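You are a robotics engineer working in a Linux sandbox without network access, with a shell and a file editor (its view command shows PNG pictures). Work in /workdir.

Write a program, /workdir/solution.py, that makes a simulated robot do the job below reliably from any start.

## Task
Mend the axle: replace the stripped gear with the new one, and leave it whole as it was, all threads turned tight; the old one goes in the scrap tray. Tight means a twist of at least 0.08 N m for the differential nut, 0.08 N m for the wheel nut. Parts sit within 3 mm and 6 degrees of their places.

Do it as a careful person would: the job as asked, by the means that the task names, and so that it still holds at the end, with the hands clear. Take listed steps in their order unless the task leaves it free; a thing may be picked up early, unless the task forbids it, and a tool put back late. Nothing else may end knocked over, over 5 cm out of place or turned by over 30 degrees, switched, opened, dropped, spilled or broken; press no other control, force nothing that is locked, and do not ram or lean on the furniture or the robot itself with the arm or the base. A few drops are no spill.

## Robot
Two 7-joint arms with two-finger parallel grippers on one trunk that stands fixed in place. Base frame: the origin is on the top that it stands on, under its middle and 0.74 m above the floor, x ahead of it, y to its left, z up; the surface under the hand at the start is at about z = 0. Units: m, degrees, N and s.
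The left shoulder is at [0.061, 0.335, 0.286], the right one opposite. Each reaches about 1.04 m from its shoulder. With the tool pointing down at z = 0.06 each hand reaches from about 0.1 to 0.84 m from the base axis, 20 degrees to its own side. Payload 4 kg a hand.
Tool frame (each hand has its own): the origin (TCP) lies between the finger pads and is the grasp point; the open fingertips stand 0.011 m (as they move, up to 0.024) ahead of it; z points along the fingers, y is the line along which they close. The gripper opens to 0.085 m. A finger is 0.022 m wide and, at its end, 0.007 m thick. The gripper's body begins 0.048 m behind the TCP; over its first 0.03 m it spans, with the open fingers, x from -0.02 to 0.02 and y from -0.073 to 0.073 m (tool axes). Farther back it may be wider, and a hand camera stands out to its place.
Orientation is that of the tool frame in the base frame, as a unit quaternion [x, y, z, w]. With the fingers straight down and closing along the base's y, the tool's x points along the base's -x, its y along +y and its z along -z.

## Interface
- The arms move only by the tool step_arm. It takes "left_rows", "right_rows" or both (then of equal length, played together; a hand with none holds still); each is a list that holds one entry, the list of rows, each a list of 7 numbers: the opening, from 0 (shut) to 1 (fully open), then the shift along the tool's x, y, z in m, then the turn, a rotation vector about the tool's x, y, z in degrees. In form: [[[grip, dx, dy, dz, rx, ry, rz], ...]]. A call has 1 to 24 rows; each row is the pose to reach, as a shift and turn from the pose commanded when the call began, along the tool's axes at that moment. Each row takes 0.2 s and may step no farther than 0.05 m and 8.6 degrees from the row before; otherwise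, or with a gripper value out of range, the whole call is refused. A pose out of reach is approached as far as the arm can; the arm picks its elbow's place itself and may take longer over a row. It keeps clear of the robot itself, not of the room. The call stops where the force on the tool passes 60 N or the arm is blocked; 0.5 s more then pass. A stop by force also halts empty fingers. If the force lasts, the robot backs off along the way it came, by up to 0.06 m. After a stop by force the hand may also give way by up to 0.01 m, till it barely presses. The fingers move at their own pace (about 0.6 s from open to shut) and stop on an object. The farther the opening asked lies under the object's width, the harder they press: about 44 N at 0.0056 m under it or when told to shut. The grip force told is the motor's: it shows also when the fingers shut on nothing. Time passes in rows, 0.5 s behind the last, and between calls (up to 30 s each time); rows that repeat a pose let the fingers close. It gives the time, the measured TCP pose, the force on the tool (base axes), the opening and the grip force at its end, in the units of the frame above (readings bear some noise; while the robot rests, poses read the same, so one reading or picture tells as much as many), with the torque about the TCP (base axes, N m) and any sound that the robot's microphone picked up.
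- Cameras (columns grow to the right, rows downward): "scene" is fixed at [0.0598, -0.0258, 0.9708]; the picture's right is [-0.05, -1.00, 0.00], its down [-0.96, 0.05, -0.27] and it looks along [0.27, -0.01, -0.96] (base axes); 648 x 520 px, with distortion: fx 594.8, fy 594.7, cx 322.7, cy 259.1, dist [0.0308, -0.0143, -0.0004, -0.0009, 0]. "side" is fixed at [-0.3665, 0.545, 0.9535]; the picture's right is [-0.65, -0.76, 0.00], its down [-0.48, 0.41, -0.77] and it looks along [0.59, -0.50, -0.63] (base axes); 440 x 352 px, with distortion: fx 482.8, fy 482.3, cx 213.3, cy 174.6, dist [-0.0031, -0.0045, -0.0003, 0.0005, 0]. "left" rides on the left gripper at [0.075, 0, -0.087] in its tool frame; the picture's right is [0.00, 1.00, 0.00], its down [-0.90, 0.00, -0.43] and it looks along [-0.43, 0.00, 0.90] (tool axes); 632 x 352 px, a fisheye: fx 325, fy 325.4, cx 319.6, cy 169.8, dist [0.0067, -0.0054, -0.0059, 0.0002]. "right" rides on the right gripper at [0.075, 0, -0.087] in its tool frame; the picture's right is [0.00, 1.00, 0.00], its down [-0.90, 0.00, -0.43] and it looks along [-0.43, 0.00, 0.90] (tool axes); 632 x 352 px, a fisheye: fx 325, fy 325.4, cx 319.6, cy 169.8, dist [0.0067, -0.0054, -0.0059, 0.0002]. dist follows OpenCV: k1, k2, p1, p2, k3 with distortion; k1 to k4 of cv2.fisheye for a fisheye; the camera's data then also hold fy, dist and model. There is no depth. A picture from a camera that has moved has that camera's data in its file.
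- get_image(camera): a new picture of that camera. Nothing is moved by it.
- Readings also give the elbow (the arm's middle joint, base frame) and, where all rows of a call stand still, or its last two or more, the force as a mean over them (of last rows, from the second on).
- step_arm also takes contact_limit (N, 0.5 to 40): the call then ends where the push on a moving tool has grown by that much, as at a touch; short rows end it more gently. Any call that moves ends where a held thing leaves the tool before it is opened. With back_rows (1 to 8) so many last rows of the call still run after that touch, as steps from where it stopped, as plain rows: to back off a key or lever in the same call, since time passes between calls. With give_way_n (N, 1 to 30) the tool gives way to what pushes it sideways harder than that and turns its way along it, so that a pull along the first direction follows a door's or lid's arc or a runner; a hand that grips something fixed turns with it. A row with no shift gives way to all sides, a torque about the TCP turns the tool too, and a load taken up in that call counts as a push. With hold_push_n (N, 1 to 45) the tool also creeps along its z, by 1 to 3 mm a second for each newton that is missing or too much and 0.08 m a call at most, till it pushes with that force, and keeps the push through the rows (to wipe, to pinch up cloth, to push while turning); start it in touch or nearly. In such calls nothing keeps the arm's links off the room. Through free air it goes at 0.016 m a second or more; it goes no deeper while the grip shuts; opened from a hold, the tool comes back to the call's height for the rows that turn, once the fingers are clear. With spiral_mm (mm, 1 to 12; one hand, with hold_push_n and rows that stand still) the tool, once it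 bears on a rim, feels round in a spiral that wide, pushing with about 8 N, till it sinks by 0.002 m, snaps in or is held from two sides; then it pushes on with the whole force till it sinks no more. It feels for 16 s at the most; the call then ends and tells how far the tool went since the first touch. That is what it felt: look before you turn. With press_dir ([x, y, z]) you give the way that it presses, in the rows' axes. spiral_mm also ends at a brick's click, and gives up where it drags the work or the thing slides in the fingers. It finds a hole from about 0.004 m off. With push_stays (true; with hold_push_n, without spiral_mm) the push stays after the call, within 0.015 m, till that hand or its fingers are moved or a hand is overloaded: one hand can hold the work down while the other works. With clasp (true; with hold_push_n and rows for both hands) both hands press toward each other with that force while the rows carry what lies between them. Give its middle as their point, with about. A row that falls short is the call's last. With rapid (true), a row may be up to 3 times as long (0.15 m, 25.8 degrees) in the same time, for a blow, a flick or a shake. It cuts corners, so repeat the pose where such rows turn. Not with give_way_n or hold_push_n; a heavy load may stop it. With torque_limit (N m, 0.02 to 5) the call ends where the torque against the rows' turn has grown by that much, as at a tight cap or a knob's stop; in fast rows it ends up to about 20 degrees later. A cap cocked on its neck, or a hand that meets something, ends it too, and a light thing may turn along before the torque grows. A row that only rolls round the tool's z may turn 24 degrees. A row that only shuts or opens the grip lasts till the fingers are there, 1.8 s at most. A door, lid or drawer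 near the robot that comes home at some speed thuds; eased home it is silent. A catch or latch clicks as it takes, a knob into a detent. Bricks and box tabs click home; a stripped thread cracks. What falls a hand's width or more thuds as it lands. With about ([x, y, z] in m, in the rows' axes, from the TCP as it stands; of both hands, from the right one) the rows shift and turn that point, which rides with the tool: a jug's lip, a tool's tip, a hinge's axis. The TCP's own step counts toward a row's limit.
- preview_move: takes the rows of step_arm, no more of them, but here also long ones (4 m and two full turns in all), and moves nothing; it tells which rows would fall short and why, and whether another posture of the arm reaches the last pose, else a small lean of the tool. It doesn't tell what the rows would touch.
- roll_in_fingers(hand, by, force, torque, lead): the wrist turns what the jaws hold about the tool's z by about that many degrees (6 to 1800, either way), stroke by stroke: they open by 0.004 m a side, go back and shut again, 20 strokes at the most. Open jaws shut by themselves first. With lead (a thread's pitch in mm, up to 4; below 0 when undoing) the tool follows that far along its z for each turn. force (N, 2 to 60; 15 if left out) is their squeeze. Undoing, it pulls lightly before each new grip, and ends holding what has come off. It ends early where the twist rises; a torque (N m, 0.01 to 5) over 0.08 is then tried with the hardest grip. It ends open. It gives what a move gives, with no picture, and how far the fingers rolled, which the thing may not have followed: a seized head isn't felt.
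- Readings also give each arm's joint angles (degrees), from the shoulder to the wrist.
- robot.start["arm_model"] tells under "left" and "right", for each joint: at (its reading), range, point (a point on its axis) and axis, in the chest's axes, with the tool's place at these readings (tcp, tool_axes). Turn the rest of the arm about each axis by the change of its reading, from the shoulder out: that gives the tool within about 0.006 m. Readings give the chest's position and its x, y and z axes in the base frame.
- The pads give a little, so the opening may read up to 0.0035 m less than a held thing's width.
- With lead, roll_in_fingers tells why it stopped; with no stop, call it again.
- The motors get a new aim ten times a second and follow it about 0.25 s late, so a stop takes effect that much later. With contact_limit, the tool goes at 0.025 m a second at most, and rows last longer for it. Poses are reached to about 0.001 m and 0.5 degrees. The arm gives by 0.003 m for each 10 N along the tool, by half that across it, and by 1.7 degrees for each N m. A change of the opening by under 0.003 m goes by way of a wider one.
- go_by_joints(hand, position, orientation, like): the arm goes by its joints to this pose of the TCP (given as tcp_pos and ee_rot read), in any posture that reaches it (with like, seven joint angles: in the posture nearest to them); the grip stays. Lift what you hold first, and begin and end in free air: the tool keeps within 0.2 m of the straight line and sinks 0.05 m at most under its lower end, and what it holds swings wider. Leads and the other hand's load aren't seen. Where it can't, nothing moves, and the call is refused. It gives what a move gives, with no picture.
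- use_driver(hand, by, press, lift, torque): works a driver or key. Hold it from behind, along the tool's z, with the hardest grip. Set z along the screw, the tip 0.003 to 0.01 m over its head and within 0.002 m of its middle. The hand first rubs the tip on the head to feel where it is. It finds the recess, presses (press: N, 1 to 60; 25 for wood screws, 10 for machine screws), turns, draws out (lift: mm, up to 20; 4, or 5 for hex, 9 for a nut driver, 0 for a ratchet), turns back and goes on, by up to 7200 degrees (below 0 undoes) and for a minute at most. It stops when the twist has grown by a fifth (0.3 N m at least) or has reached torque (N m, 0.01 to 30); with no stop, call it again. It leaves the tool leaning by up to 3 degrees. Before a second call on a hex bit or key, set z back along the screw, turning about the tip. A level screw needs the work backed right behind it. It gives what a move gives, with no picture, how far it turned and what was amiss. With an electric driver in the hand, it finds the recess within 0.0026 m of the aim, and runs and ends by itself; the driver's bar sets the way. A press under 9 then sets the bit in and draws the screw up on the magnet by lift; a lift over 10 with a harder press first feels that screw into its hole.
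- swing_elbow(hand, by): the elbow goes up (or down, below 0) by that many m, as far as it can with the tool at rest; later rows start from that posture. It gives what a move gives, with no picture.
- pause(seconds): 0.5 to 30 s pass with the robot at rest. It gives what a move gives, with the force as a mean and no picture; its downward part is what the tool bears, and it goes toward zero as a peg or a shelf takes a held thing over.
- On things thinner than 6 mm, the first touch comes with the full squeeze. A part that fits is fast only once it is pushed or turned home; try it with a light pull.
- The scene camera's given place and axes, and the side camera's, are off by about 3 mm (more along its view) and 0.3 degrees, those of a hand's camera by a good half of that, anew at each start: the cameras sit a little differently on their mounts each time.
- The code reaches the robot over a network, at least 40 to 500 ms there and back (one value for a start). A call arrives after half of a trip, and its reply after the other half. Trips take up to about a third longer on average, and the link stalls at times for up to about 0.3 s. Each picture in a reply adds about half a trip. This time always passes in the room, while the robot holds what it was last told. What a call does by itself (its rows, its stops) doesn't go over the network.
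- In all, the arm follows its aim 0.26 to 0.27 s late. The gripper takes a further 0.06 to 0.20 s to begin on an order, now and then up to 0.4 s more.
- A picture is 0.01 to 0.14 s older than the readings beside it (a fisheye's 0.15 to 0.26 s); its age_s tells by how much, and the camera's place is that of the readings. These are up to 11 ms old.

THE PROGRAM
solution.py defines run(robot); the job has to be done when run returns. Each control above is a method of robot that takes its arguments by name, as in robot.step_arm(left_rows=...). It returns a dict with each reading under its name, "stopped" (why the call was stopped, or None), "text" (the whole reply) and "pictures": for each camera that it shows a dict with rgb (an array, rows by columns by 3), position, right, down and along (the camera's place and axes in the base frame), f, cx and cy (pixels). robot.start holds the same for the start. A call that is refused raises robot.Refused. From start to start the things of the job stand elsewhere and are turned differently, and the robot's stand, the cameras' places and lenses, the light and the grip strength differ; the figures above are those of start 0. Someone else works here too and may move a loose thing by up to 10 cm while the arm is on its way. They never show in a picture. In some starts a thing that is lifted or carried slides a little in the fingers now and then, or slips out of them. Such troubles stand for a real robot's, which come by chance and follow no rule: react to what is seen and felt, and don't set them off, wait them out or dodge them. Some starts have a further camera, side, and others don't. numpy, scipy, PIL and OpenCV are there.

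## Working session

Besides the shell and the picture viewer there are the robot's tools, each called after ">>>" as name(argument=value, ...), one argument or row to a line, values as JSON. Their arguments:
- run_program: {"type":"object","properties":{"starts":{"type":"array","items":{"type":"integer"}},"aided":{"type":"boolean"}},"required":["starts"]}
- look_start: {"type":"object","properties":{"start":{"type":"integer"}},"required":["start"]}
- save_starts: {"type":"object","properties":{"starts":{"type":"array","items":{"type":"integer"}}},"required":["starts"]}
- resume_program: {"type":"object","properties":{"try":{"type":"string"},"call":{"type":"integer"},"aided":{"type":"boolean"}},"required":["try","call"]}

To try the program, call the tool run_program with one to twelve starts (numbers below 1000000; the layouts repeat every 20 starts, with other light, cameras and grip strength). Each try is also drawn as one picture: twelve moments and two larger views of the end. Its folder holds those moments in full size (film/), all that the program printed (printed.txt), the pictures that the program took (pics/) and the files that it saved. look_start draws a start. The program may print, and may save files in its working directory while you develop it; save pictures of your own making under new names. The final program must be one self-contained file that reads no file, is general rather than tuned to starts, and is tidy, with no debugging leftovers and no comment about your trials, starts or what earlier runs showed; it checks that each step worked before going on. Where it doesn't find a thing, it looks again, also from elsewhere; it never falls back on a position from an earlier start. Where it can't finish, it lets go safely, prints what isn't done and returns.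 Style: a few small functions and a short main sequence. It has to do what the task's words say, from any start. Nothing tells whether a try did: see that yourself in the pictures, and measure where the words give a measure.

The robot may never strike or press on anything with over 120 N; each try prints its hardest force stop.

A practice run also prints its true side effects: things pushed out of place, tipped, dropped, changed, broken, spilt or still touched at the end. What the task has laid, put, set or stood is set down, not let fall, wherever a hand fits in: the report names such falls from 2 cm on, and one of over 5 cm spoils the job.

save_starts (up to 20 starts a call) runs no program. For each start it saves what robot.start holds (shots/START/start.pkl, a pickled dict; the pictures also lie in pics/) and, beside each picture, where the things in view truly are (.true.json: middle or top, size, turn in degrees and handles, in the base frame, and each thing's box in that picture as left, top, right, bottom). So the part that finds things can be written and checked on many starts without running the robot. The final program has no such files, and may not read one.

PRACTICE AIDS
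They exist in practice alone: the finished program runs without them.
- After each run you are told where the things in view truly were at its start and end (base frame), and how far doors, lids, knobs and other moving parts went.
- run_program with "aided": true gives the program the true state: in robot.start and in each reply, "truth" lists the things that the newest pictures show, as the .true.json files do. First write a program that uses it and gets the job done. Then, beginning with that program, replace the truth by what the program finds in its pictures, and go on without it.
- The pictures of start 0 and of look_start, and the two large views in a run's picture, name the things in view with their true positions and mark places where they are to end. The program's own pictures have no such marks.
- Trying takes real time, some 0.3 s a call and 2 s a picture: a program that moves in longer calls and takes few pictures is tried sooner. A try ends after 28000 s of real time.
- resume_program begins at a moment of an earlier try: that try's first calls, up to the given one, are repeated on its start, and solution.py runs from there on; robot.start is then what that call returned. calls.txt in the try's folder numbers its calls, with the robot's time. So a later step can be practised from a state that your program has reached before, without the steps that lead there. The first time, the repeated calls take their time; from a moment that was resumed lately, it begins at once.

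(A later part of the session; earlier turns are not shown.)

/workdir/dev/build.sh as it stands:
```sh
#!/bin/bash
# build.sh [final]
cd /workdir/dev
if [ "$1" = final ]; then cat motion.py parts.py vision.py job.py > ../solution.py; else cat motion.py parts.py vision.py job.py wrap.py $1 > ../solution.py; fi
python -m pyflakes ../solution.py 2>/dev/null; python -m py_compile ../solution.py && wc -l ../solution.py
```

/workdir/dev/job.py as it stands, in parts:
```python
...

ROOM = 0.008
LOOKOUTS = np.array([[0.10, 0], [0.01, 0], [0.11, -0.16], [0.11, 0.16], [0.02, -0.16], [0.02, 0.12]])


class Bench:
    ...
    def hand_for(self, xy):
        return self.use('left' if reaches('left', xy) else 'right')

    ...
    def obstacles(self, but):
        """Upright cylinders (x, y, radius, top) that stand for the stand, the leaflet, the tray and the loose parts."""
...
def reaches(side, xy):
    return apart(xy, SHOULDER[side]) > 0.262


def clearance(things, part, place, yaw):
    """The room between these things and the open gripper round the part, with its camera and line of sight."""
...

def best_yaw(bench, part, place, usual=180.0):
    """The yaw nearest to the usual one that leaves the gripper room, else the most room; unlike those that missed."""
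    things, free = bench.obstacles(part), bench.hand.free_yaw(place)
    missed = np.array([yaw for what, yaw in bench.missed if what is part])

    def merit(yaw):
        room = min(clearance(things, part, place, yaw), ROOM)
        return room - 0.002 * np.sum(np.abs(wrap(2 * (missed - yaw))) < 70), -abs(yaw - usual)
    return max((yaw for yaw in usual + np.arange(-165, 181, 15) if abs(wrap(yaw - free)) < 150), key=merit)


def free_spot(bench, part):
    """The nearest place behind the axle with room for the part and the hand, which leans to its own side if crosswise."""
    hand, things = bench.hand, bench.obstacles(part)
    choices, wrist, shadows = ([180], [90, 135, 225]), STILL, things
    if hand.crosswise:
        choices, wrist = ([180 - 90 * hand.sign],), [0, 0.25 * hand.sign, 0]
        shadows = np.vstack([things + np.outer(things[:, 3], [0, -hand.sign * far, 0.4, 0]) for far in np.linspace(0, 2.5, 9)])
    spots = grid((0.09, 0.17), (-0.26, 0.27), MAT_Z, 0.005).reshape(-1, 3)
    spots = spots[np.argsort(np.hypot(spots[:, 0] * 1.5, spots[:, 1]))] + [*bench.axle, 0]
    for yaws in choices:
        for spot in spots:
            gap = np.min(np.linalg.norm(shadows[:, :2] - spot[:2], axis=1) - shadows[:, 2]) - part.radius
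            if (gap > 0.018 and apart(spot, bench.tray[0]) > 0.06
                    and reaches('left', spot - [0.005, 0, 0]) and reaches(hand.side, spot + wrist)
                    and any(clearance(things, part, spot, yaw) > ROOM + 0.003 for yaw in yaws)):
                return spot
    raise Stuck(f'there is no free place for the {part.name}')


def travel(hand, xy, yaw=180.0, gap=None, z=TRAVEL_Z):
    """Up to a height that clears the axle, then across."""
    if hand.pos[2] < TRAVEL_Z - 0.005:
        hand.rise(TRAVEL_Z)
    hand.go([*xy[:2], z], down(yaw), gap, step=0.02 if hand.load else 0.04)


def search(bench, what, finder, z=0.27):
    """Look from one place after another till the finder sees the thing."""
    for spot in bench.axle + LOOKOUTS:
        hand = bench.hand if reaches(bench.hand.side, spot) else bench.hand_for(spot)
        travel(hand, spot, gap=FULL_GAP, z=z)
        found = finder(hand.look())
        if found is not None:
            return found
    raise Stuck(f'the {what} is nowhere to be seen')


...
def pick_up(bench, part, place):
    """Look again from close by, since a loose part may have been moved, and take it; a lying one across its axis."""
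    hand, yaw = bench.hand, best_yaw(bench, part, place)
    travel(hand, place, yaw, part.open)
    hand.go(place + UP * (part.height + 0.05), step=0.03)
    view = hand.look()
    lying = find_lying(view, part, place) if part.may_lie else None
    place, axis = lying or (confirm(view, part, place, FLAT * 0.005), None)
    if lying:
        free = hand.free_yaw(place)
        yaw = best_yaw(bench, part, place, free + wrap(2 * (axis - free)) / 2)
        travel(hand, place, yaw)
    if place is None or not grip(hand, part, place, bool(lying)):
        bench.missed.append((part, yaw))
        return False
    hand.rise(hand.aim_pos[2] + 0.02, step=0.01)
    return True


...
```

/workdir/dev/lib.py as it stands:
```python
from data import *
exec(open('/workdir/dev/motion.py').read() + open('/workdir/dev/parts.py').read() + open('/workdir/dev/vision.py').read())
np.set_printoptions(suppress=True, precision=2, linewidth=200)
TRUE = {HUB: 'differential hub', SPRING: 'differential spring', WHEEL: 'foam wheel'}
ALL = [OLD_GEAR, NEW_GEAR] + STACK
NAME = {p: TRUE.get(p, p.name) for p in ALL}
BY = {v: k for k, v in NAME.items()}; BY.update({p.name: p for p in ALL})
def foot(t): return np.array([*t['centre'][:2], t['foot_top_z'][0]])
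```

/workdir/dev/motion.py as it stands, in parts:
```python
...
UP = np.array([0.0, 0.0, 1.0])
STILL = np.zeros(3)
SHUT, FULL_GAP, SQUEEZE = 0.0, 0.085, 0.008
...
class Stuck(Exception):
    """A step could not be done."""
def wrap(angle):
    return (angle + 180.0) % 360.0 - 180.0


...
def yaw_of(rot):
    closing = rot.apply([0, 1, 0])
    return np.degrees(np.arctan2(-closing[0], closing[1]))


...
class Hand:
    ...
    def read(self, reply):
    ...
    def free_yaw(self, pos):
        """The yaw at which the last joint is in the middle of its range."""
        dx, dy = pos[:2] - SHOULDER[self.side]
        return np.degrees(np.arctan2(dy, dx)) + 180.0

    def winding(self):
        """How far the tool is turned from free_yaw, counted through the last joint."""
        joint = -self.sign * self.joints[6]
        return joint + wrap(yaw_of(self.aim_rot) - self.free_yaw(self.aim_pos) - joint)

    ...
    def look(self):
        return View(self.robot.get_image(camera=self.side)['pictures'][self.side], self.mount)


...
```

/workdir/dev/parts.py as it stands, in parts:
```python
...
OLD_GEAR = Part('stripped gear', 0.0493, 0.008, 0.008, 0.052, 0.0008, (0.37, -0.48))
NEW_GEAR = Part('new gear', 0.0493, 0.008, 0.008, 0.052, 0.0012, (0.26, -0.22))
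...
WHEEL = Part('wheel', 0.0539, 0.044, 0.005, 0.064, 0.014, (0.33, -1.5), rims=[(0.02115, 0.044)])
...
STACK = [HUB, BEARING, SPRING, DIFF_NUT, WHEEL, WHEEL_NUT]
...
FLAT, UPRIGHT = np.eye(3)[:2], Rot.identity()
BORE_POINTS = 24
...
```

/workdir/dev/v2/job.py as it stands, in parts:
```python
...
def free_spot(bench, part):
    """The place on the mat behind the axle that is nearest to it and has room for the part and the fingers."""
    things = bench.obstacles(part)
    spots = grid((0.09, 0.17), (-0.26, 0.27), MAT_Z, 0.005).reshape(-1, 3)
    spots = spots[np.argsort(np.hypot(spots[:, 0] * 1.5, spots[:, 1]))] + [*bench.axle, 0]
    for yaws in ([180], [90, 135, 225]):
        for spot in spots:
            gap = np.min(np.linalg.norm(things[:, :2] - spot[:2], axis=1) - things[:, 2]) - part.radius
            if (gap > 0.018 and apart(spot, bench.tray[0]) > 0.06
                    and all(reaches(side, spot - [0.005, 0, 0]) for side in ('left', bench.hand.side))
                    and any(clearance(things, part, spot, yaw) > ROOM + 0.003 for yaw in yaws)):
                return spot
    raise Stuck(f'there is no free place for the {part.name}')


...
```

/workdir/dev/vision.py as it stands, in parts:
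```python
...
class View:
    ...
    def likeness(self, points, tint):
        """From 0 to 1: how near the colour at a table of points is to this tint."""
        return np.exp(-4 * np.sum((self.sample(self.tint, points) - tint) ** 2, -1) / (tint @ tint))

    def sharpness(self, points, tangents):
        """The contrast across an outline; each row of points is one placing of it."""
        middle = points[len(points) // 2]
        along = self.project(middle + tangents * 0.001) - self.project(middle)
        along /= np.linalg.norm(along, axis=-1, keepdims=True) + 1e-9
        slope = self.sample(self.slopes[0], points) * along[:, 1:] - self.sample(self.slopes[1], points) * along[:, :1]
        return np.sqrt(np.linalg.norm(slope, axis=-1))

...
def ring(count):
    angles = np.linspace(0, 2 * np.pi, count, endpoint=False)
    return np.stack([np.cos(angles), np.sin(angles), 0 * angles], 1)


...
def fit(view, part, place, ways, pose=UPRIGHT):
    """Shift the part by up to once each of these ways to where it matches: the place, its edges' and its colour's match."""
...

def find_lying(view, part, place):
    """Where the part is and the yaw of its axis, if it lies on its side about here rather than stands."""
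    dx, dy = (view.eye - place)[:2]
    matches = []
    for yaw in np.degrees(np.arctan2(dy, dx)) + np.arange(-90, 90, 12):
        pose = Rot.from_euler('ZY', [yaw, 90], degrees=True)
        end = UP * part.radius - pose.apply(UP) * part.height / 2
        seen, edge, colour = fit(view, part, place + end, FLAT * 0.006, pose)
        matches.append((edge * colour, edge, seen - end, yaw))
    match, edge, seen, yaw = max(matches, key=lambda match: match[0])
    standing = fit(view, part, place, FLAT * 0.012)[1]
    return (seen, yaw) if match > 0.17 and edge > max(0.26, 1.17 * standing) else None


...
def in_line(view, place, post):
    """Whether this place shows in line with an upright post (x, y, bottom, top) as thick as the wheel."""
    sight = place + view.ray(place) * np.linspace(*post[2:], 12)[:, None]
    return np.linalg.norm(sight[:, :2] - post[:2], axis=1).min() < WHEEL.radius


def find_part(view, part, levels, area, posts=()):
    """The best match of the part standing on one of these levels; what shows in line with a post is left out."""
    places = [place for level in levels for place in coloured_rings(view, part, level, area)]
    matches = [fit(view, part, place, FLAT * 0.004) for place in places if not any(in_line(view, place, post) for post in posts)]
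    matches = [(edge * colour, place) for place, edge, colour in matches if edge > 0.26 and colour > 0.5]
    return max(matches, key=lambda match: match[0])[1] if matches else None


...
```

```bash
cd /workdir/dev; python - <<'EOF'
def sub(f, a, b):
    s = open(f).read(); assert s.count(a) == 1, (f, a, s.count(a)); open(f, 'w').write(s.replace(a, b))
sub('vision.py', '''    standing = fit(view, part, place, FLAT * 0.012)[1]
    return (seen, yaw) if match > 0.17 and edge > max(0.26, 1.17 * standing) else None''',
'''    return (seen, yaw) if match > 0.17 and edge > max(0.23, 0.95 * bore_sharpness(view, part, place)) else None''')
sub('vision.py', 'def find_lying(', '''def bore_sharpness(view, part, place):
    """How clearly the bore of a part that stands about here shows in its top."""
    top, outward = fit(view, part, place, FLAT * 0.012)[0] + UP * part.height, ring(BORE_POINTS)
    return np.percentile(view.sharpness(top + outward[None] * part.bore / 2, np.cross(UP, outward)), 25)


def find_lying(''')
s = open('job.py').read()
def block(s, name):
    i = s.index('def ' + name + '('); j = s.index('\n\n\n', i); return s[i:j]
sub('job.py', block(s, 'best_yaw'), '''def best_yaw(bench, part, place, axis=None):
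    """Of the yaws with room, else the most room, and unlike those that missed: the nearest to 180, or to a lying part's axis."""
    things, free = bench.obstacles(part), bench.hand.free_yaw(place)
    missed = np.array([yaw for what, yaw in bench.missed if what is part])

    def merit(yaw):
        room = clearance(things, part, place, yaw)
        if axis is not None:
            return min(room, 0.002), -abs(wrap(2 * (yaw - axis)))
        return min(room, ROOM) - 0.002 * np.sum(np.abs(wrap(2 * (missed - yaw))) < 70), -abs(yaw - 180)
    return max((yaw for yaw in np.arange(15.0, 361, 15) if abs(wrap(yaw - free)) < 150), key=merit)''')
sub('job.py', '''        free = hand.free_yaw(place)
        yaw = best_yaw(bench, part, place, free + wrap(2 * (axis - free)) / 2)
''', '''        yaw = best_yaw(bench, part, place, axis)
''')
sub('job.py', block(s, 'search'), '''def search(bench, what, finder, z=0.27):
    """Look from one place after another, then with the camera turned, till the finder sees the thing."""
    for yaw in (180, 135, 225):
        for spot in bench.axle + LOOKOUTS:
            hand = bench.hand if reaches(bench.hand.side, spot) else bench.hand_for(spot)
            travel(hand, spot, yaw, FULL_GAP, z)
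            found = finder(hand.look())
            if found is not None:
                return found
    raise Stuck(f'the {what} is nowhere to be seen')''')
EOF
grep -n 'def pick_up' -A 18 job.py; cd ..; show(){ awk -v pat="$2" 'index($0,pat){f=1} f{print} f&&/## (RESULT|STUCK)/{exit}' runs/035_start$1/log.txt | sed -E 's/ J\[[^]]*\] ey[-0-9.]*//' | grep 'LAID\|LYING\|RESULT\|!! [fgps]\|set_gap\|T differential nut\|PIC\|fit differential nut' | cut -c1-130; }; show 161 'LAID differential nut' | head -60
```

```text
272:def pick_up(bench, part, place):
273-    """Look again from close by, since a loose part may have been moved, and take it; a lying one across its axis."""
274-    hand, yaw = bench.hand, best_yaw(bench, part, place)
275-    travel(hand, place, yaw, part.open)
276-    hand.go(place + UP * (part.height + 0.05), step=0.03)
277-    view = hand.look()
278-    lying = find_lying(view, part, place) if part.may_lie else None
279-    place, axis = lying or (confirm(view, part, place, FLAT * 0.005), None)
280-    if lying:
281-        yaw = best_yaw(bench, part, place, axis)
282-        travel(hand, place, yaw)
283-    if place is None or not grip(hand, part, place, bool(lying)):
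284-        bench.missed.append((part, yaw))
285-        return False
286-    hand.rise(hand.aim_pos[2] + 0.02, step=0.01)
287-    return True
288-
289-
290-def fetch(bench, part):
   ## LAID differential nut [-27. 122.  12.] 90 -158.0
271 t521 fetch/look PIC left differential nut
        T differential nut [0.206, 0.112, 0.012] yaw -158.0 tilt 90 [0.0, 0.024]
        fit differential nut [322.9  -6.2   0. ] by [0.  3.3 0. ] edge 0.16 colour 0.01
274 t527 fetch/look_at_shaft/look PIC left differential nut
        fit differential nut [232.9  -9.5  87. ] by [  0.   0. -18.] edge 0.21 colour 0.00
277 t531 fetch/look_at_shaft/look PIC left differential nut
        fit differential nut [232.9  -9.5  87. ] by [  0.   0. -18.] edge 0.22 colour 0.00
280 t534 fetch/look_at_shaft/look PIC left differential nut
        fit differential nut [232.9  -9.5  87. ] by [  0.   0. -18.] edge 0.23 colour 0.00
282 t536 fetch/search/look PIC left differential nut
        fit differential nut [204.2 114.    2. ] by [-0.7  2.6  0. ] edge 0.35 colour 0.60
   !! fetch missed differential nut
284 t539 fetch/look PIC left differential nut
        fit differential nut [206.6 111.2   2. ] by [ 2.3 -2.8  0. ] edge 0.28 colour 0.36
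287 t545 fetch/look_at_shaft/look PIC left differential nut
        fit differential nut [232.9  -9.5  87. ] by [  0.   0. -18.] edge 0.20 colour 0.00
290 t549 fetch/look_at_shaft/look PIC left differential nut
        fit differential nut [232.9  -9.5  87.6] by [  0.    0.  -17.4] edge 0.22 colour 0.00
293 t553 fetch/look_at_shaft/look PIC left differential nut
        fit differential nut [232.9  -9.5  87. ] by [  0.   0. -18.] edge 0.21 colour 0.00
295 t555 fetch/search/look PIC left differential nut
        fit differential nut [203.9 115.    2. ] by [-1.1  3.6  0. ] edge 0.32 colour 0.50
298 t559 fetch/pick_up/look PIC left differential nut
        fit differential nut [204.8 106.4   2. ] by [ 1.  -8.6  0. ] edge 0.21 colour 0.48
        fit differential nut [203.6 110.4   2. ] by [-0.3 -4.6  0. ] edge 0.17 colour 0.50
   !! fetch missed differential nut
301 t564 fetch/look PIC left differential nut
        fit differential nut [206.3 111.4   2. ] by [ 2.4 -3.6  0. ] edge 0.25 colour 0.37
304 t570 fetch/look_at_shaft/look PIC left differential nut
        fit differential nut [232.9  -9.5  87. ] by [  0.   0. -18.] edge 0.24 colour 0.00
307 t574 fetch/look_at_shaft/look PIC left differential nut
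        fit differential nut [232.9  -9.5  87. ] by [  0.   0. -18.] edge 0.22 colour 0.00
310 t577 fetch/look_at_shaft/look PIC left differential nut
        fit differential nut [232.9  -9.5  87. ] by [  0.   0. -18.] edge 0.20 colour 0.00
313 t581 fetch/search/look PIC left differential nut
        fit differential nut [204.7 115.4   2. ] by [-0.3  2.4  0. ] edge 0.34 colour 0.58
316 t585 fetch/pick_up/look PIC left differential nut
        fit differential nut [204.9 106.5   2. ] by [ 0.2 -8.8  0. ] edge 0.21 colour 0.51
        LYING differential nut [206.1 111.8   2. ] 111
323 t594 fetch/pick_up/grip/set_gap L [205.8 111.9  27.9] yaw-129 tl[0.2 0.2] F[-0.5, 0.8, 0.6] Mz-0.01 g9.1/29  
328 t602 park/look PIC left differential nut
        T differential nut [0.329, 0.147, 0.151] yaw 90.0 tilt 90 [0.138, 0.163]
331 t610 park/set_down/let_go/set_gap L [328.3 158.4  24.9] yaw90 tl[ -0.1 -46.9] F[-0.5, 0.3, -0.5] Mz0.0 g37.6/0  
333 t612 park/set_down/look PIC left differential nut
        T differential nut [0.328, 0.144, 0.012] yaw -90.0 tilt 90 [-0.002, 0.026]
        fit differential nut [328.1 142.4   2. ] by [ 0.2 -3.1  0. ] edge 0.16 colour 0.31
   !! set_down missed differential nut
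   !! park missed differential nut
337 t617 fetch/look PIC left differential nut
        fit differential nut [324.3 143.9   2. ] by [-3.6 -1.5  0. ] edge 0.27 colour 0.56
        fit differential nut [323.8 143.9   2. ] by [-2.7 -0.5  0. ] edge 0.28 colour 0.53
341 t621 fetch/pick_up/look PIC left differential nut
        fit differential nut [324.  143.9   2. ] by [0.2 0.  0. ] edge 0.18 colour 0.39
        LYING differential nut [328.  143.2   2. ] 6
350 t632 fetch/pick_up/grip/set_gap L [328.2 143.2  28.4] yaw111 tl[-0.   0.2] F[0.6, -1.2, 1.4] Mz-0.02 g9.6/29  
354 t636 park/look PIC left differential nut
        T differential nut [0.328, 0.145, 0.151] yaw -90.0 tilt 90 [0.138, 0.165]
358 t645 park/set_down/let_go/set_gap L [328.1 159.1  25. ] yaw90 tl[  0.1 -47. ] F[-0.3, 0.8, 0.5] Mz0.01 g37.4/0  
360 t648 park/set_down/look PIC left differential nut
```

```bash
cd /workdir/dev; python - <<'EOF'
def sub(f, a, b):
    s = open(f).read(); assert s.count(a) == 1, (f, a, s.count(a)); open(f, 'w').write(s.replace(a, b))
sub('job.py', '''    choices, wrist, shadows = ([180], [90, 135, 225]), STILL, things
    if hand.crosswise:
        choices, wrist = ([180 - 90 * hand.sign],), [0, 0.25 * hand.sign, 0]
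''', '''    wrist, shadows = STILL, things
    if hand.crosswise:
        wrist = [0, 0.25 * hand.sign, 0]
''')
sub('job.py', "    for yaws in choices:\n", "    for yaws in ([180], [90, 135, 225]):\n")
EOF
python t34.py | tail -22; ./build.sh x_lie.py
```

```text
0 [ 0.28 -0.01] wheel [90 60] wheer [ 90 -60] diffl [90 60] diffr [  90 -155] spril [ 90 100] sprir [105 120]
1 [ 0.23 -0.01] wheel [90 60] wheer [110  70] diffl [ 90 170] diffr [  90 -225] spril [130 155] sprir [  90 -225]
2 [ 0.28 -0.01] wheel [90 60] wheer [100 -35] diffl [90 60] diffr [110 125] spril [ 90 100] sprir [105 120]
3 missing ['new gear', 'foam wheel', 'wheel nut', 'stripped gear', 'leaflet']
4 [0.28 0.04] wheel [90 60] wheer [ 90 -60] diffl [90 60] diffr [  90 -155] spril [ 90 100] sprir [105 120]
5 [0.28 0.04] wheel [90 60] wheer [ 90 -60] diffl [90 60] diffr [  90 -155] spril [ 90 100] sprir [105 120]
6 [0.23 0.04] wheel [90 60] wheer [ 90 -60] diffl [90 60] diffr [  90 -155] spril [ 90 100] sprir [105 120]
7 [0.23 0.04] wheel [90 60] wheer [ 90 -60] diffl [90 60] diffr [  90 -155] spril [ 90 100] sprir [105 120]
8 [ 0.28 -0.01] wheel [90 60] wheer [105  55] diffl [ 90 155] diffr [  90 -235] spril [ 90 155] sprir [  90 -230]
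9 [0.33 0.04] wheel [90 60] wheer [105  55] diffl [ 90 160] diffr [  90 -215] spril [ 90 160] sprir [  90 -215]
10 [ 0.28 -0.01] wheel [90 60] wheer [105  15] diffl [ 90 155] diffr [  90 -260] spril [ 90 155] sprir [  90 -260]
11 [ 0.28 -0.01] wheel [90 60] wheer [ 95 -50] diffl [90 60] diffr [110 125] spril [ 90 100] sprir [105 120]
12 [0.23 0.04] wheel [90 60] wheer [ 95 -50] diffl [90 60] diffr [110 125] spril [ 90 100] sprir [105 120]
13 [ 0.28 -0.01] wheel [90 60] wheer [ 95 -50] diffl [ 90 155] diffr [ 95 -50] spril [ 105 -120] sprir [  95 -100]
14 [ 0.23 -0.01] wheel [90 60] wheer [105 -15] diffl [ 90 155] diffr [125 -30] spril [ 90 155] sprir [130 -10]
15 [0.18 0.04] wheel [110 -80] wheer [105  15] diffl [135 100] diffr [110 125] spril [135 100] sprir [105 120]
16 [0.23 0.04] wheel [90 60] wheer [105  15] diffl [ 90 155] diffr [130 -20] spril [ 90 155] sprir [135  -5]
17 [ 0.28 -0.01] wheel [90 60] wheer [105  15] diffl [ 90 155] diffr [  90 -250] spril [ 90 155] sprir [  90 -245]
18 [ 0.28 -0.01] wheel [90 60] wheer [105  65] diffl [ 90 170] diffr [  90 -210] spril [ 90 170] sprir [  90 -205]
19 [0.13 0.04] wheel [150 -95] wheer [110  65] diffl [150 -95] diffr [150  15] spril [150 -95] sprir [150  15]
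0 114
1029 ../solution.py
```

>>> run_program(
  starts=[166,167,168,169,171,172,173,174,181,182],
  aided=true,
)

```text
start 166: the program ran to its end; ended at 1100 s after 748 calls; force stops 0; side effects: none; picture: runs/036_start166/film.png
truly, at the start (base frame, m): new gear middle [0.248, 0.205, 0.019], turned -90.0 degrees; foam wheel middle [0.233, 0.04, 0.086], turned -90.0 degrees; wheel nut middle [0.233, 0.04, 0.115], turned -90.0 degrees; stripped gear middle [0.233, 0.04, 0.056], turned -90.0 degrees; scrap tray top [0.225, -0.096, 0.006], turned 94.0 degrees; leaflet middle [0.541, 0.03, 0.133], turned -88.0 degrees; scrap tray middle [0.225, -0.096, 0.013], turned -86.0 degrees; drive cup middle [0.333, 0.47, 0.015], turned -90.0 degrees; small bearing carrier middle [0.26, 0.43, 0.008], turned -90.0 degrees; belt pulley middle [0.333, 0.535, 0.009], turned -90.0 degrees; small bearing carrier middle [0.26, 0.485, 0.008], turned -90.0 degrees
truly, at the end (base frame, m): new gear middle [0.248, 0.205, 0.019], turned -90.0 degrees; differential hub middle [0.233, 0.04, 0.068], turned -88.0 degrees; thrust bearing middle [0.233, 0.04, 0.079], turned -88.0 degrees; differential spring middle [0.323, 0.145, 0.008], turned -97.0 degrees; foam wheel middle [0.324, -0.025, 0.024], turned -90.0 degrees; differential nut middle [0.324, 0.095, 0.007], turned -101.0 degrees; wheel nut middle [0.323, 0.04, 0.008], turned -78.0 degrees; stripped gear middle [0.233, 0.04, 0.056], turned -90.0 degrees; scrap tray top [0.225, -0.096, 0.006], turned 94.0 degrees; leaflet middle [0.541, 0.03, 0.133], turned -88.0 degrees; scrap tray middle [0.225, -0.096, 0.013], turned -86.0 degrees; small bearing carrier middle [0.26, 0.43, 0.008],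 turned -90.0 degrees; drive cup middle [0.333, 0.47, 0.015], turned -90.0 degrees; upper gear case middle [0.178, 0.459, 0.013], turned -90.0 degrees; small bearing carrier middle [0.26, 0.485, 0.008], turned -90.0 degrees

start 167: the program ran to its end; ended at 1309 s after 785 calls; force stops 0; side effects: none; picture: runs/036_start167/film.png
truly, at the start (base frame, m): new gear middle [0.248, 0.205, 0.019], turned -90.0 degrees; foam wheel middle [0.233, 0.04, 0.086], turned -90.0 degrees; wheel nut middle [0.233, 0.04, 0.115], turned -90.0 degrees; stripped gear middle [0.233, 0.04, 0.056], turned -90.0 degrees; scrap tray top [0.227, -0.165, 0.006], turned 108.0 degrees; leaflet middle [0.538, 0.072, 0.133], turned -90.0 degrees; drive cup middle [0.333, 0.47, 0.015], turned -90.0 degrees; scrap tray middle [0.227, -0.165, 0.013], turned -72.0 degrees; small bearing carrier middle [0.26, 0.43, 0.008], turned -90.0 degrees; belt pulley middle [0.333, 0.535, 0.009], turned -90.0 degrees
truly, at the end (base frame, m): new gear middle [0.248, 0.205, 0.019], turned -90.0 degrees; differential spring middle [0.322, -0.066, 0.008], turned -83.0 degrees; foam wheel middle [0.323, 0.104, 0.024], turned -90.0 degrees; differential nut middle [0.323, -0.015, 0.007], turned -102.0 degrees; wheel nut middle [0.323, 0.04, 0.008], turned -78.0 degrees; stripped gear middle [0.233, 0.04, 0.056], turned -90.0 degrees; scrap tray top [0.227, -0.165, 0.006], turned 108.0 degrees; scrap tray middle [0.227, -0.165, 0.013], turned -72.0 degrees; leaflet middle [0.538, 0.072, 0.133], turned -90.0 degrees

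start 168: the program ran to its end; ended at 814 s after 474 calls; force stops 0; side effects: none; picture: runs/036_start168/film.png
truly, at the start (base frame, m): new gear middle [0.298, 0.155, 0.019], turned -90.0 degrees; foam wheel middle [0.283, -0.01, 0.086], turned -90.0 degrees; wheel nut middle [0.283, -0.01, 0.115], turned -90.0 degrees; stripped gear middle [0.283, -0.01, 0.056], turned -90.0 degrees; scrap tray top [0.37, -0.134, 0.006], turned 79.0 degrees; scrap tray middle [0.37, -0.134, 0.013], turned -101.0 degrees; leaflet middle [0.601, -0.025, 0.133], turned -89.0 degrees; small bearing carrier middle [0.31, 0.38, 0.008], turned -90.0 degrees; drive cup middle [0.383, 0.42, 0.015], turned -90.0 degrees; small bearing carrier middle [0.31, 0.435, 0.008], turned -90.0 degrees; upper gear case middle [0.228, 0.409, 0.013], turned -90.0 degrees; belt pulley middle [0.383, 0.485, 0.009], turned -90.0 degrees; large bearing carrier middle [0.318, 0.49, 0.008], turned -90.0 degrees
truly, at the end (base frame, m):

start 169: the program ran to its end; ended at 1349 s after 802 calls; force stops 0; side effects: none; picture: runs/036_start169/film.png
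truly, at the start (base frame, m): new gear middle [0.348, 0.205, 0.019], turned -90.0 degrees; foam wheel middle [0.333, 0.04, 0.086], turned -90.0 degrees; wheel nut middle [0.333, 0.04, 0.115], turned -90.0 degrees; stripped gear middle [0.333, 0.04, 0.056], turned -90.0 degrees; scrap tray top [0.419, -0.063, 0.006], turned 73.0 degrees; leaflet middle [0.639, 0.068, 0.133], turned -93.0 degrees; scrap tray middle [0.419, -0.063, 0.013], turned -107.0 degrees; drive cup middle [0.433, 0.47, 0.015], turned -90.0 degrees; small bearing carrier middle [0.36, 0.43, 0.008], turned -90.0 degrees; small bearing carrier middle [0.36, 0.485, 0.008], turned -90.0 degrees; upper gear case middle [0.278, 0.459, 0.013], turned -90.0 degrees; belt pulley middle [0.433, 0.535, 0.009], turned -90.0 degrees
truly, at the end (base frame, m): new gear middle [0.348, 0.205, 0.019], turned -90.0 degrees; differential hub middle [0.333, 0.04, 0.068], turned -90.0 degrees; thrust bearing middle [0.333, 0.04, 0.079], turned -90.0 degrees; differential spring middle [0.423, 0.203, 0.008], turned 101.0 degrees; foam wheel middle [0.423, 0.115, 0.024], turned -90.0 degrees; differential nut middle [0.462, 0.035, 0.007], turned -79.0 degrees; wheel nut middle [0.424, 0.051, 0.008], turned -79.0 degrees; stripped gear middle [0.333, 0.04, 0.056], turned -90.0 degrees; scrap tray top [0.419, -0.063, 0.006], turned 73.0 degrees; leaflet middle [0.639, 0.068, 0.133], turned -93.0 degrees; small bearing carrier middle [0.36, 0.43, 0.008], turned -90.0 degrees; drive cup middle [0.433, 0.47, 0.015], turned -90.0 degrees; scrap tray middle [0.419, -0.063, 0.013], turned -107.0 degrees; small bearing carrier middle [0.36, 0.485, 0.008], turned -90.0 degrees; upper gear case middle [0.278, 0.459, 0.013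], turned -90.0 degrees; belt pulley middle [0.433, 0.535, 0.009], turned -90.0 degrees

start 171: the program ran to its end; ended at 1290 s after 767 calls; force stops 0; side effects: none; picture: runs/036_start171/film.png
truly, at the start (base frame, m): new gear middle [0.298, 0.155, 0.019], turned -90.0 degrees; foam wheel middle [0.283, -0.01, 0.086], turned -90.0 degrees; wheel nut middle [0.283, -0.01, 0.115], turned -90.0 degrees; stripped gear middle [0.283, -0.01, 0.056], turned -90.0 degrees; scrap tray top [0.293, -0.194, 0.006], turned 65.0 degrees; leaflet middle [0.592, -0.034, 0.133], turned -92.0 degrees; scrap tray middle [0.293, -0.194, 0.013], turned -115.0 degrees; small bearing carrier middle [0.31, 0.38, 0.008], turned -90.0 degrees; drive cup middle [0.383, 0.42, 0.015], turned -90.0 degrees; small bearing carrier middle [0.31, 0.435, 0.008], turned -90.0 degrees; upper gear case middle [0.228, 0.409, 0.013], turned -90.0 degrees
truly, at the end (base frame, m): new gear middle [0.298, 0.155, 0.019], turned -90.0 degrees; differential hub middle [0.283, -0.009, 0.068], turned -89.0 degrees; thrust bearing middle [0.283, -0.009, 0.079], turned -89.0 degrees; differential spring middle [0.375, 0.095, 0.008], turned 30.0 degrees; foam wheel middle [0.372, -0.073, 0.024], turned -90.0 degrees; differential nut middle [0.374, 0.046, 0.007], turned -83.0 degrees; wheel nut middle [0.374, -0.01, 0.008], turned -76.0 degrees; stripped gear middle [0.283, -0.01, 0.056], turned -90.0 degrees; scrap tray top [0.293, -0.194, 0.006], turned 65.0 degrees; leaflet middle [0.592, -0.034, 0.133], turned -92.0 degrees; small bearing carrier middle [0.31, 0.38, 0.008], turned -90.0 degrees; scrap tray middle [0.293, -0.194, 0.013], turned -115.0 degrees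; drive cup middle [0.383, 0.42, 0.015], turned -90.0 degrees; upper gear case middle [0.228, 0.409, 0.013], turned -90.0 degrees; small bearing carrier middle [0.31, 0.435, 0.008], turned -90.0 degrees

start 172: the program ran to its end; ended at 1216 s after 785 calls; force stops 0; side effects: none; picture: runs/036_start172/film.png
truly, at the start (base frame, m): new gear middle [0.248, 0.205, 0.019], turned -90.0 degrees; foam wheel middle [0.233, 0.04, 0.086], turned -90.0 degrees; wheel nut middle [0.233, 0.04, 0.115], turned -90.0 degrees; stripped gear middle [0.233, 0.04, 0.056], turned -90.0 degrees; scrap tray top [0.289, -0.168, 0.006], turned 55.0 degrees; leaflet middle [0.537, 0.039, 0.133], turned -91.0 degrees; scrap tray middle [0.289, -0.168, 0.013], turned -125.0 degrees
truly, at the end (base frame, m): new gear middle [0.248, 0.205, 0.019], turned -90.0 degrees; differential hub middle [0.233, 0.04, 0.068], turned -90.0 degrees; thrust bearing middle [0.233, 0.04, 0.079], turned -90.0 degrees; differential spring middle [0.323, 0.146, 0.008], turned -170.0 degrees; foam wheel middle [0.324, -0.025, 0.024], turned -90.0 degrees; differential nut middle [0.323, 0.096, 0.007], turned -78.0 degrees; wheel nut middle [0.321, 0.041, 0.008], turned -103.0 degrees; stripped gear middle [0.233, 0.04, 0.056], turned -90.0 degrees; scrap tray top [0.289, -0.168, 0.006], turned 55.0 degrees; leaflet middle [0.537, 0.039, 0.133], turned -91.0 degrees; small bearing carrier middle [0.26, 0.43, 0.008], turned -90.0 degrees; scrap tray middle [0.289, -0.168, 0.013], turned -125.0 degrees; drive cup middle [0.333, 0.47, 0.015], turned -90.0 degrees; upper gear case middle [0.178, 0.459, 0.013], turned -90.0 degrees; small bearing carrier middle [0.26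, 0.485, 0.008], turned -90.0 degrees

start 173: the program ran to its end; ended at 758 s after 458 calls; force stops 0; side effects: none; picture: runs/036_start173/film.png
truly, at the start (base frame, m): new gear middle [0.297, 0.155, 0.019], turned -86.0 degrees; foam wheel middle [0.283, -0.01, 0.086], turned -90.0 degrees; wheel nut middle [0.283, -0.01, 0.115], turned -90.0 degrees; stripped gear middle [0.283, -0.01, 0.056], turned -90.0 degrees; scrap tray top [0.289, -0.14, 0.006], turned 97.0 degrees; leaflet middle [0.594, -0.034, 0.133], turned -91.0 degrees; scrap tray middle [0.289, -0.14, 0.013], turned -83.0 degrees
truly, at the end (base frame, m):

start 174: the program ran to its end; ended at 1286 s after 721 calls; force stops 0; side effects: none; picture: runs/036_start174/film.png
truly, at the start (base frame, m): new gear middle [0.248, 0.155, 0.019], turned -90.0 degrees; foam wheel middle [0.233, -0.01, 0.086], turned -90.0 degrees; wheel nut middle [0.233, -0.01, 0.115], turned -90.0 degrees; stripped gear middle [0.233, -0.01, 0.056], turned -90.0 degrees; scrap tray top [0.264, -0.157, 0.006], turned 52.0 degrees; leaflet middle [0.54, -0.047, 0.133], turned -93.0 degrees; scrap tray middle [0.264, -0.157, 0.013], turned -128.0 degrees; drive cup middle [0.333, 0.42, 0.015], turned -90.0 degrees; small bearing carrier middle [0.26, 0.38, 0.008], turned -90.0 degrees
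truly, at the end (base frame, m):

start 181: the program ran to its end; ended at 1392 s after 804 calls; force stops 0; side effects: none; picture: runs/036_start181/film.png
truly, at the start (base frame, m): new gear middle [0.248, 0.155, 0.019], turned -90.0 degrees; foam wheel middle [0.233, -0.01, 0.086], turned -90.0 degrees; wheel nut middle [0.233, -0.01, 0.115], turned -90.0 degrees; stripped gear middle [0.233, -0.01, 0.056], turned -90.0 degrees; scrap tray top [0.339, -0.116, 0.006], turned 128.0 degrees; leaflet middle [0.539, 0.02, 0.133], turned -92.0 degrees; scrap tray middle [0.339, -0.116, 0.013], turned -52.0 degrees; drive cup middle [0.333, 0.42, 0.015], turned -90.0 degrees; small bearing carrier middle [0.26, 0.38, 0.008], turned -90.0 degrees
truly, at the end (base frame, m): new gear middle [0.248, 0.155, 0.019], turned -90.0 degrees; differential hub middle [0.233, -0.01, 0.068], turned -90.0 degrees; differential spring middle [0.367, 0.0, 0.008], turned -100.0 degrees; foam wheel middle [0.325, 0.071, 0.024], turned -89.0 degrees; differential nut middle [0.323, 0.16, 0.007], turned -102.0 degrees; wheel nut middle [0.323, 0.005, 0.008], turned -78.0 degrees; stripped gear middle [0.233, -0.01, 0.056], turned -90.0 degrees; scrap tray top [0.339, -0.116, 0.006], turned 128.0 degrees; leaflet middle [0.539, 0.02, 0.133], turned -92.0 degrees; scrap tray middle [0.339, -0.116, 0.013], turned -52.0 degrees

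start 182: the program ran to its end; ended at 1176 s after 811 calls; force stops 0; side effects: none; picture: runs/036_start182/film.png
truly, at the start (base frame, m): new gear middle [0.298, 0.155, 0.019], turned -90.0 degrees; foam wheel middle [0.283, -0.01, 0.086], turned -90.0 degrees; wheel nut middle [0.283, -0.01, 0.115], turned -90.0 degrees; stripped gear middle [0.283, -0.01, 0.056], turned -90.0 degrees; scrap tray top [0.321, -0.194, 0.006], turned 61.0 degrees; leaflet middle [0.596, -0.005, 0.133], turned -89.0 degrees; scrap tray middle [0.321, -0.194, 0.013], turned -119.0 degrees; small bearing carrier middle [0.31, 0.38, 0.008], turned -90.0 degrees; drive cup middle [0.383, 0.42, 0.015], turned -90.0 degrees; small bearing carrier middle [0.31, 0.435, 0.008], turned -90.0 degrees
truly, at the end (base frame, m):
```

```bash
cd /workdir; for d in runs/036*; do echo "== $d"; grep -h '##' $d/log.txt | sed 's/^ *## //' | tr '\n' '|' | sed 's/|LOW/\n  LOW/g; s/differential/d/g'; echo; done
```

```text
== runs/036_start166
LOW 21|TIPPED wheel nut 90|LAID wheel nut [79. 76. 12.] 90 -163.0|RESULT wheel nut tilt 0 calls 49
  LOW 21|TIPPED d nut 90|LAID d nut [131.  16.  12.] 90 -177.0|RESULT d nut tilt 180 calls 83
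  LOW 21|TIPPED spring 90|LAID spring [155.   8.  10.] 90 -52.0|RESULT spring tilt 0 calls 48
  LOW 21|TIPPED spring 90|LAID spring [141. -10.  10.] 90 -10.0|RESULT spring tilt None calls 48
  LOW 21|TIPPED spring 90|LAID spring [ 109. -108.   10.] 90 -161.0|RESULT spring tilt None calls 48
  LOW 22|TIPPED spring 90|LAID spring [128.  68.  10.] 90 -155.0|RESULT spring tilt 180 calls 51|
== runs/036_start167
LOW 21|TIPPED wheel nut 90|LAID wheel nut [ 92. -95.  12.] 90 90.0|RESULT wheel nut tilt 0 calls 49
  LOW 22|TIPPED d nut 90|LAID d nut [-21. -71.  12.] 90 177.0|RESULT d nut tilt 180 calls 101
  LOW 24|TIPPED spring 90|LAID spring [ 65. -35.  10.] 90 -127.0|RESULT spring tilt 180 calls 46
  LOW 24|TIPPED spring 90|LAID spring [ -74. -132.   10.] 90 26.0|RESULT spring tilt 0 calls 61
  LOW 25|TIPPED spring 90|LAID spring [ 68. 120.  10.] 90 -4.0|RESULT spring tilt None calls 59
  LOW 24|TIPPED spring 90|LAID spring [ 27. -93.  10.] 90 8.0|RESULT spring tilt 0 calls 50|
== runs/036_start168
LOW 21|TIPPED wheel nut 90|LAID wheel nut [96. 75. 12.] 90 141.0|RESULT wheel nut tilt 0 calls 49
  LOW 21|TIPPED d nut 90|LAID d nut [-35. 113.  12.] 90 -81.0|RESULT d nut tilt None calls 93
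  LOW 21|TIPPED spring None
  LOW 21|TIPPED spring None
  LOW 21|TIPPED spring None
  LOW 21|TIPPED spring None|
== runs/036_start169
LOW 21|TIPPED wheel nut 90|LAID wheel nut [108.  97.  12.] 90 169.0|RESULT wheel nut tilt 0 calls 49
  LOW 21|TIPPED d nut 90|LAID d nut [  -6. -141.   12.] 90 88.0|RESULT d nut tilt 0 calls 71
  LOW 22|TIPPED spring 90|LAID spring [-75.  -3.  10.] 90 -81.0|RESULT spring tilt 0 calls 66
  LOW 21|TIPPED spring 90|LAID spring [-60. -52.  10.] 90 -54.0|RESULT spring tilt 0 calls 62
  LOW 21|TIPPED spring 90|LAID spring [ -70. -108.   10.] 90 -71.0|RESULT spring tilt 180 calls 62
  LOW 22|TIPPED spring 90|LAID spring [-49. 142.  10.] 90 135.0|RESULT spring tilt 180 calls 68|
== runs/036_start171
LOW 22|TIPPED wheel nut 90|LAID wheel nut [-19. -75.  12.] 90 21.0|RESULT wheel nut tilt 0 calls 63
  LOW 21|TIPPED d nut 90|LAID d nut [-91.  76.  12.] 90 -148.0|RESULT d nut tilt 0 calls 64
  LOW 22|TIPPED spring 90|LAID spring [122.  64.  10.] 90 69.0|RESULT spring tilt 0 calls 58
  LOW 21|TIPPED spring 90|LAID spring [29. 91. 10.] 90 -23.0|RESULT spring tilt 0 calls 58
  LOW 21|TIPPED spring 90|LAID spring [ -70. -111.   10.] 90 -169.0|RESULT spring tilt 0 calls 57
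  LOW 21|TIPPED spring 90|LAID spring [ -4. -79.  10.] 90 0.0|RESULT spring tilt 0 calls 56|
== runs/036_start172
LOW 22|TIPPED wheel nut 90|LAID wheel nut [66. 97. 12.] 90 -154.0|RESULT wheel nut tilt 180 calls 48
  LOW 21|TIPPED d nut 90|LAID d nut [ -71. -142.   12.] 90 -37.0|RESULT d nut tilt 0 calls 75
  LOW 21|TIPPED spring 90|LAID spring [ 13. -94.  10.] 90 -21.0|RESULT spring tilt 180 calls 79
  LOW 21|TIPPED spring 90|LAID spring [54. 49. 10.] 90 123.0|RESULT spring tilt None calls 48
  LOW 21|TIPPED spring 90|LAID spring [61. 98. 10.] 90 -11.0|RESULT spring tilt 180 calls 51
  LOW 21|TIPPED spring 90|LAID spring [129.  -1.  10.] 90 173.0|RESULT spring tilt 180 calls 53|
== runs/036_start173
LOW 21|TIPPED wheel nut 90|LAID wheel nut [  97. -101.   12.] 90 105.0|RESULT wheel nut tilt 180 calls 47
  LOW 21|TIPPED d nut 90|LAID d nut [-71.  -6.  12.] 90 98.0|RESULT d nut tilt None calls 91
  LOW 24|TIPPED spring None
  LOW 24|TIPPED spring None
  LOW 25|TIPPED spring None
  LOW 24|TIPPED spring None|
== runs/036_start174
LOW 22|TIPPED wheel nut 90|LAID wheel nut [73. 40. 12.] 90 -23.0|RESULT wheel nut tilt 0 calls 45
  LOW 21|TIPPED d nut 90|LAID d nut [154. -30.  12.] 90 167.0|RESULT d nut tilt 0 calls 76
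  LOW 21|TIPPED spring 90|LAID spring [125. -56.  10.] 90 -111.0|RESULT spring tilt 180 calls 44
  LOW 21|TIPPED spring 90|LAID spring [ 54. 119.  10.] 90 -124.0|RESULT spring tilt 0 calls 45
  LOW 21|TIPPED spring 90|LAID spring [128. -33.  10.] 90 -104.0|RESULT spring tilt 180 calls 48
  LOW 22|TIPPED spring 90|LAID spring [ -65. -107.   10.] 90 -64.0|RESULT spring tilt None calls 60|
== runs/036_start181
LOW 22|TIPPED wheel nut 90|LAID wheel nut [ 90. 129.  12.] 90 -56.0|RESULT wheel nut tilt 0 calls 63
  LOW 21|TIPPED d nut 90|LAID d nut [ -18. -107.   12.] 90 171.0|RESULT d nut tilt 180 calls 77
  LOW 21|TIPPED spring 90|LAID spring [-86. -95.  10.] 90 -180.0|RESULT spring tilt 180 calls 62
  LOW 21|TIPPED spring 90|LAID spring [-67. -55.  10.] 90 128.0|RESULT spring tilt 0 calls 63
  LOW 21|TIPPED spring 90|LAID spring [-76. -94.  10.] 90 -178.0|RESULT spring tilt 180 calls 61
  LOW 21|TIPPED spring 90|LAID spring [-61.  93.  10.] 90 -72.0|RESULT spring tilt 0 calls 61|
== runs/036_start182
LOW 21|TIPPED wheel nut 90|LAID wheel nut [ 87. -40.  12.] 90 58.0|RESULT wheel nut tilt 0 calls 55
  LOW 21|TIPPED d nut 90|LAID d nut [ 74. 140.  12.] 90 33.0|RESULT d nut tilt 0 calls 64
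  LOW 21|TIPPED spring 90|LAID spring [ 61. 120.  10.] 90 78.0|RESULT spring tilt 0 calls 47
  LOW 21|TIPPED spring 90|LAID spring [-18. -96.  10.] 90 155.0|RESULT spring tilt 180 calls 70
  LOW 21|TIPPED spring 90|LAID spring [81. 99. 10.] 90 41.0|RESULT spring tilt 180 calls 49
  LOW 21|TIPPED spring 90|LAID spring [-70. -84.  10.] 90 39.0|RESULT spring tilt None calls 74|
```

```bash
cd /workdir/dev; ./build.sh final; awk 'length > 120 {print FILENAME": "FNR": "length": "$0}' motion.py parts.py vision.py job.py; python - <<'EOF'
import ast, re
s = open('/workdir/solution.py').read(); t = ast.parse(s)
names = [n.name for n in ast.walk(t) if isinstance(n, (ast.FunctionDef, ast.ClassDef))] + [x.id for n in t.body if isinstance(n, ast.Assign) for tt in n.targets for x in ast.walk(tt) if isinstance(x, ast.Name)]
print('unused:', [n for n in names if len(re.findall(r'\b' + n + r'\b', s)) < 2])
print(sorted(((n.end_lineno - n.lineno + 1, n.name) for n in ast.walk(t) if isinstance(n, ast.FunctionDef)), reverse=True)[:8])
EOF
```

```text
878 ../solution.py
motion.py: 50: 121:     return float(np.interp(gap, [0.02, 0.04, 0.05, 0.06, 0.073, 0.085], [0.0244, 0.0226, 0.0210, 0.0188, 0.0152, 0.011]))
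motion.py: 80: 125:         listed = [[float(np.clip(gap / FULL_GAP, 0, 1)), *map(float, shift), *map(float, turn)] for gap, shift, turn in rows]
motion.py: 115: 121:         roll = wrap(yaw_of(rot) - self.free_yaw(pos)) + self.free_yaw(pos) - self.free_yaw(self.aim_pos) - self.winding()
vision.py: 76: 124:     """Shift the part by up to once each of these ways to where it matches: the place, its edges' and its colour's match."""
vision.py: 122: 128:     match = cv2.filter2D(view.likeness(places + UP * part.height, part.tint), -1, inside / inside.sum() - around / around.sum())
vision.py: 136: 129:     matches = [fit(view, part, place, FLAT * 0.004) for place in places if not any(in_line(view, place, post) for post in posts)]
job.py: 64: 126:         things += [(x + 0.21 + z / 2, y + dy, 0.01, z) for z in (0.02, 0.06, 0.1, 0.14) for dy in np.arange(-0.26, 0.3, 0.02)]
job.py: 79: 127:     side = np.minimum(part.open / 2 + np.interp(height, [0, 0.025, 0.04, 0.06, 0.08], [0.008, 0.014, 0.03, 0.04, 0.07]), 0.075)
job.py: 87: 129:     """Of the yaws with room, else the most room, and unlike those that missed: the nearest to 180, or to a lying part's axis."""
job.py: 100: 122:     """The nearest place behind the axle with room for the part and the hand, which leans to its own side if crosswise."""
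job.py: 105: 127:         shadows = np.vstack([things + np.outer(things[:, 3], [0, -hand.sign * far, 0.4, 0]) for far in np.linspace(0, 2.5, 9)])
job.py: 171: 128:     right.axle = search(bench, 'axle', lambda view: find_part(view, WHEEL, [WHEEL.seat], ((0.05, 0.42), (-0.3, 0.3))), 0.33)[:2]
job.py: 383: 124:     """Lower the held part over the shaft till it bears, a nut on its thread's start; feel for the hole where it catches."""
job.py: 476: 126:     steps = [(part, park) for part in reversed(STACK)] + [(OLD_GEAR, scrap)] + [(part, put_on) for part in [NEW_GEAR] + STACK]
unused: ['run']
[(21, 'play'), (20, 'go'), (19, 'fetch'), (18, 'set_down'), (18, 'scrap'), (18, 'grip'), (17, 'screw_down'), (17, 'free_spot')]
```

```bash
cd /workdir/dev; python - <<'EOF'
def sub(f, a, b):
    s = open(f).read(); assert s.count(a) == 1, (f, a, s.count(a)); open(f, 'w').write(s.replace(a, b))
sub('motion.py', "    return float(np.interp(gap, [0.02, 0.04, 0.05, 0.06, 0.073, 0.085], [0.0244, 0.0226, 0.0210, 0.0188, 0.0152, 0.011]))",
 "    return np.interp(gap, [0.02, 0.04, 0.05, 0.06, 0.073, 0.085], [0.0244, 0.0226, 0.0210, 0.0188, 0.0152, 0.011])")
sub('motion.py', "        listed = [[float(np.clip(gap / FULL_GAP, 0, 1)), *map(float, shift), *map(float, turn)] for gap, shift, turn in rows]",
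 "        listed = np.array([[np.clip(gap / FULL_GAP, 0, 1), *shift, *turn] for gap, shift, turn in rows]).tolist()")
sub('motion.py', "        roll = wrap(yaw_of(rot) - self.free_yaw(pos)) + self.free_yaw(pos) - self.free_yaw(self.aim_pos) - self.winding()",
 "        free = self.free_yaw(pos)\n        roll = free + wrap(yaw_of(rot) - free) - self.free_yaw(self.aim_pos) - self.winding()")
sub('vision.py', '''"""Shift the part by up to once each of these ways to where it matches: the place, its edges' and its colour's match."""''',
 '''"""Shift the part by up to once each of these ways; the best place, and how well edges and colour match there."""''')
sub('vision.py', "    match = cv2.filter2D(view.likeness(places + UP * part.height, part.tint), -1, inside / inside.sum() - around / around.sum())",
 "    kernel = inside / inside.sum() - around / around.sum()\n    match = cv2.filter2D(view.likeness(places + UP * part.height, part.tint), -1, kernel)")
sub('vision.py', "    matches = [fit(view, part, place, FLAT * 0.004) for place in places if not any(in_line(view, place, post) for post in posts)]",
 "    places = [place for place in places if not any(in_line(view, place, post) for post in posts)]\n    matches = [fit(view, part, place, FLAT * 0.004) for place in places]")
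sub('job.py', "        things += [(x + 0.21 + z / 2, y + dy, 0.01, z) for z in (0.02, 0.06, 0.1, 0.14) for dy in np.arange(-0.26, 0.3, 0.02)]",
 "        for z in (0.02, 0.06, 0.1, 0.14):\n            things += [(x + 0.21 + z / 2, y + dy, 0.01, z) for dy in np.arange(-0.26, 0.3, 0.02)]")
sub('job.py', "    side = np.minimum(part.open / 2 + np.interp(height, [0, 0.025, 0.04, 0.06, 0.08], [0.008, 0.014, 0.03, 0.04, 0.07]), 0.075)",
 "    finger = np.interp(height, [0, 0.025, 0.04, 0.06, 0.08], [0.008, 0.014, 0.03, 0.04, 0.07])\n    side = np.minimum(part.open / 2 + finger, 0.075)")
sub('job.py', '''"""Of the yaws with room, else the most room, and unlike those that missed: the nearest to 180, or to a lying part's axis."""''',
 '''"""A yaw that leaves the gripper room: near 180 and unlike those that missed, or along a lying part's axis."""''')
sub('job.py', '''"""The nearest place behind the axle with room for the part and the hand, which leans to its own side if crosswise."""''',
 '''"""The nearest place behind the axle with room for part and hand; a crosswise hand will lean to its own side."""''')
sub('job.py', "        shadows = np.vstack([things + np.outer(things[:, 3], [0, -hand.sign * far, 0.4, 0]) for far in np.linspace(0, 2.5, 9)])",
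 "        shadows = np.vstack([things + things[:, 3:] * [0, -hand.sign * far, 0.4, 0] for far in np.linspace(0, 2.5, 9)])")
sub('job.py', "    right.axle = search(bench, 'axle', lambda view: find_part(view, WHEEL, [WHEEL.seat], ((0.05, 0.42), (-0.3, 0.3))), 0.33)[:2]",
 "    right.axle = search(bench, 'axle', lambda view: find_part(view, WHEEL, [WHEEL.seat], WORKSPACE), 0.33)[:2]")
sub('job.py', "ROOM = 0.008\n", "ROOM = 0.008\nWORKSPACE = ((0.05, 0.42), (-0.3, 0.3))\n")
sub('job.py', '''"""Lower the held part over the shaft till it bears, a nut on its thread's start; feel for the hole where it catches."""''',
 '''"""Lower the held part over the shaft till it bears, a nut on its thread; feel for the hole where it catches."""''')
sub('job.py', "    steps = [(part, park) for part in reversed(STACK)] + [(OLD_GEAR, scrap)] + [(part, put_on) for part in [NEW_GEAR] + STACK]",
 "    steps = [(part, park) for part in reversed(STACK)] + [(OLD_GEAR, scrap)]\n    steps += [(part, put_on) for part in [NEW_GEAR] + STACK]")
EOF
./build.sh final; awk 'length > 120' ../solution.py; grep -n 'step_arm\|go_by_joints\|limits' ../solution.py | head -20; mkdir -p v3; cp motion.py parts.py vision.py job.py wrap.py v3/; cp ../solution.py final_v3.py
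```

```text
885 ../solution.py
78:    def play(self, rows, **limits):
81:        self.read(self.robot.step_arm(**{self.side + '_rows': [listed]}, **limits))
90:        elif 'hold_push_n' in limits:
110:    def go(self, pos, rot=None, gap=None, step=0.04, **limits):
123:            count = min(24, steps + (np.linalg.norm(shift) > 0.02 and not limits))
125:            self.play([(gap, shift * share, turn * share) for share in shares], **limits)
126:            if (limits and self.stopped) or (steps <= 24 and np.linalg.norm(self.pos - pos) < 0.012):
149:        self.read(self.robot.go_by_joints(hand=self.side, position=np.asarray(pos).tolist(),
634:def turn(hand, nut, angle, squeeze, pull=0.0, pace=24.0, **limits):
640:    hand.play(rows, **limits)
```

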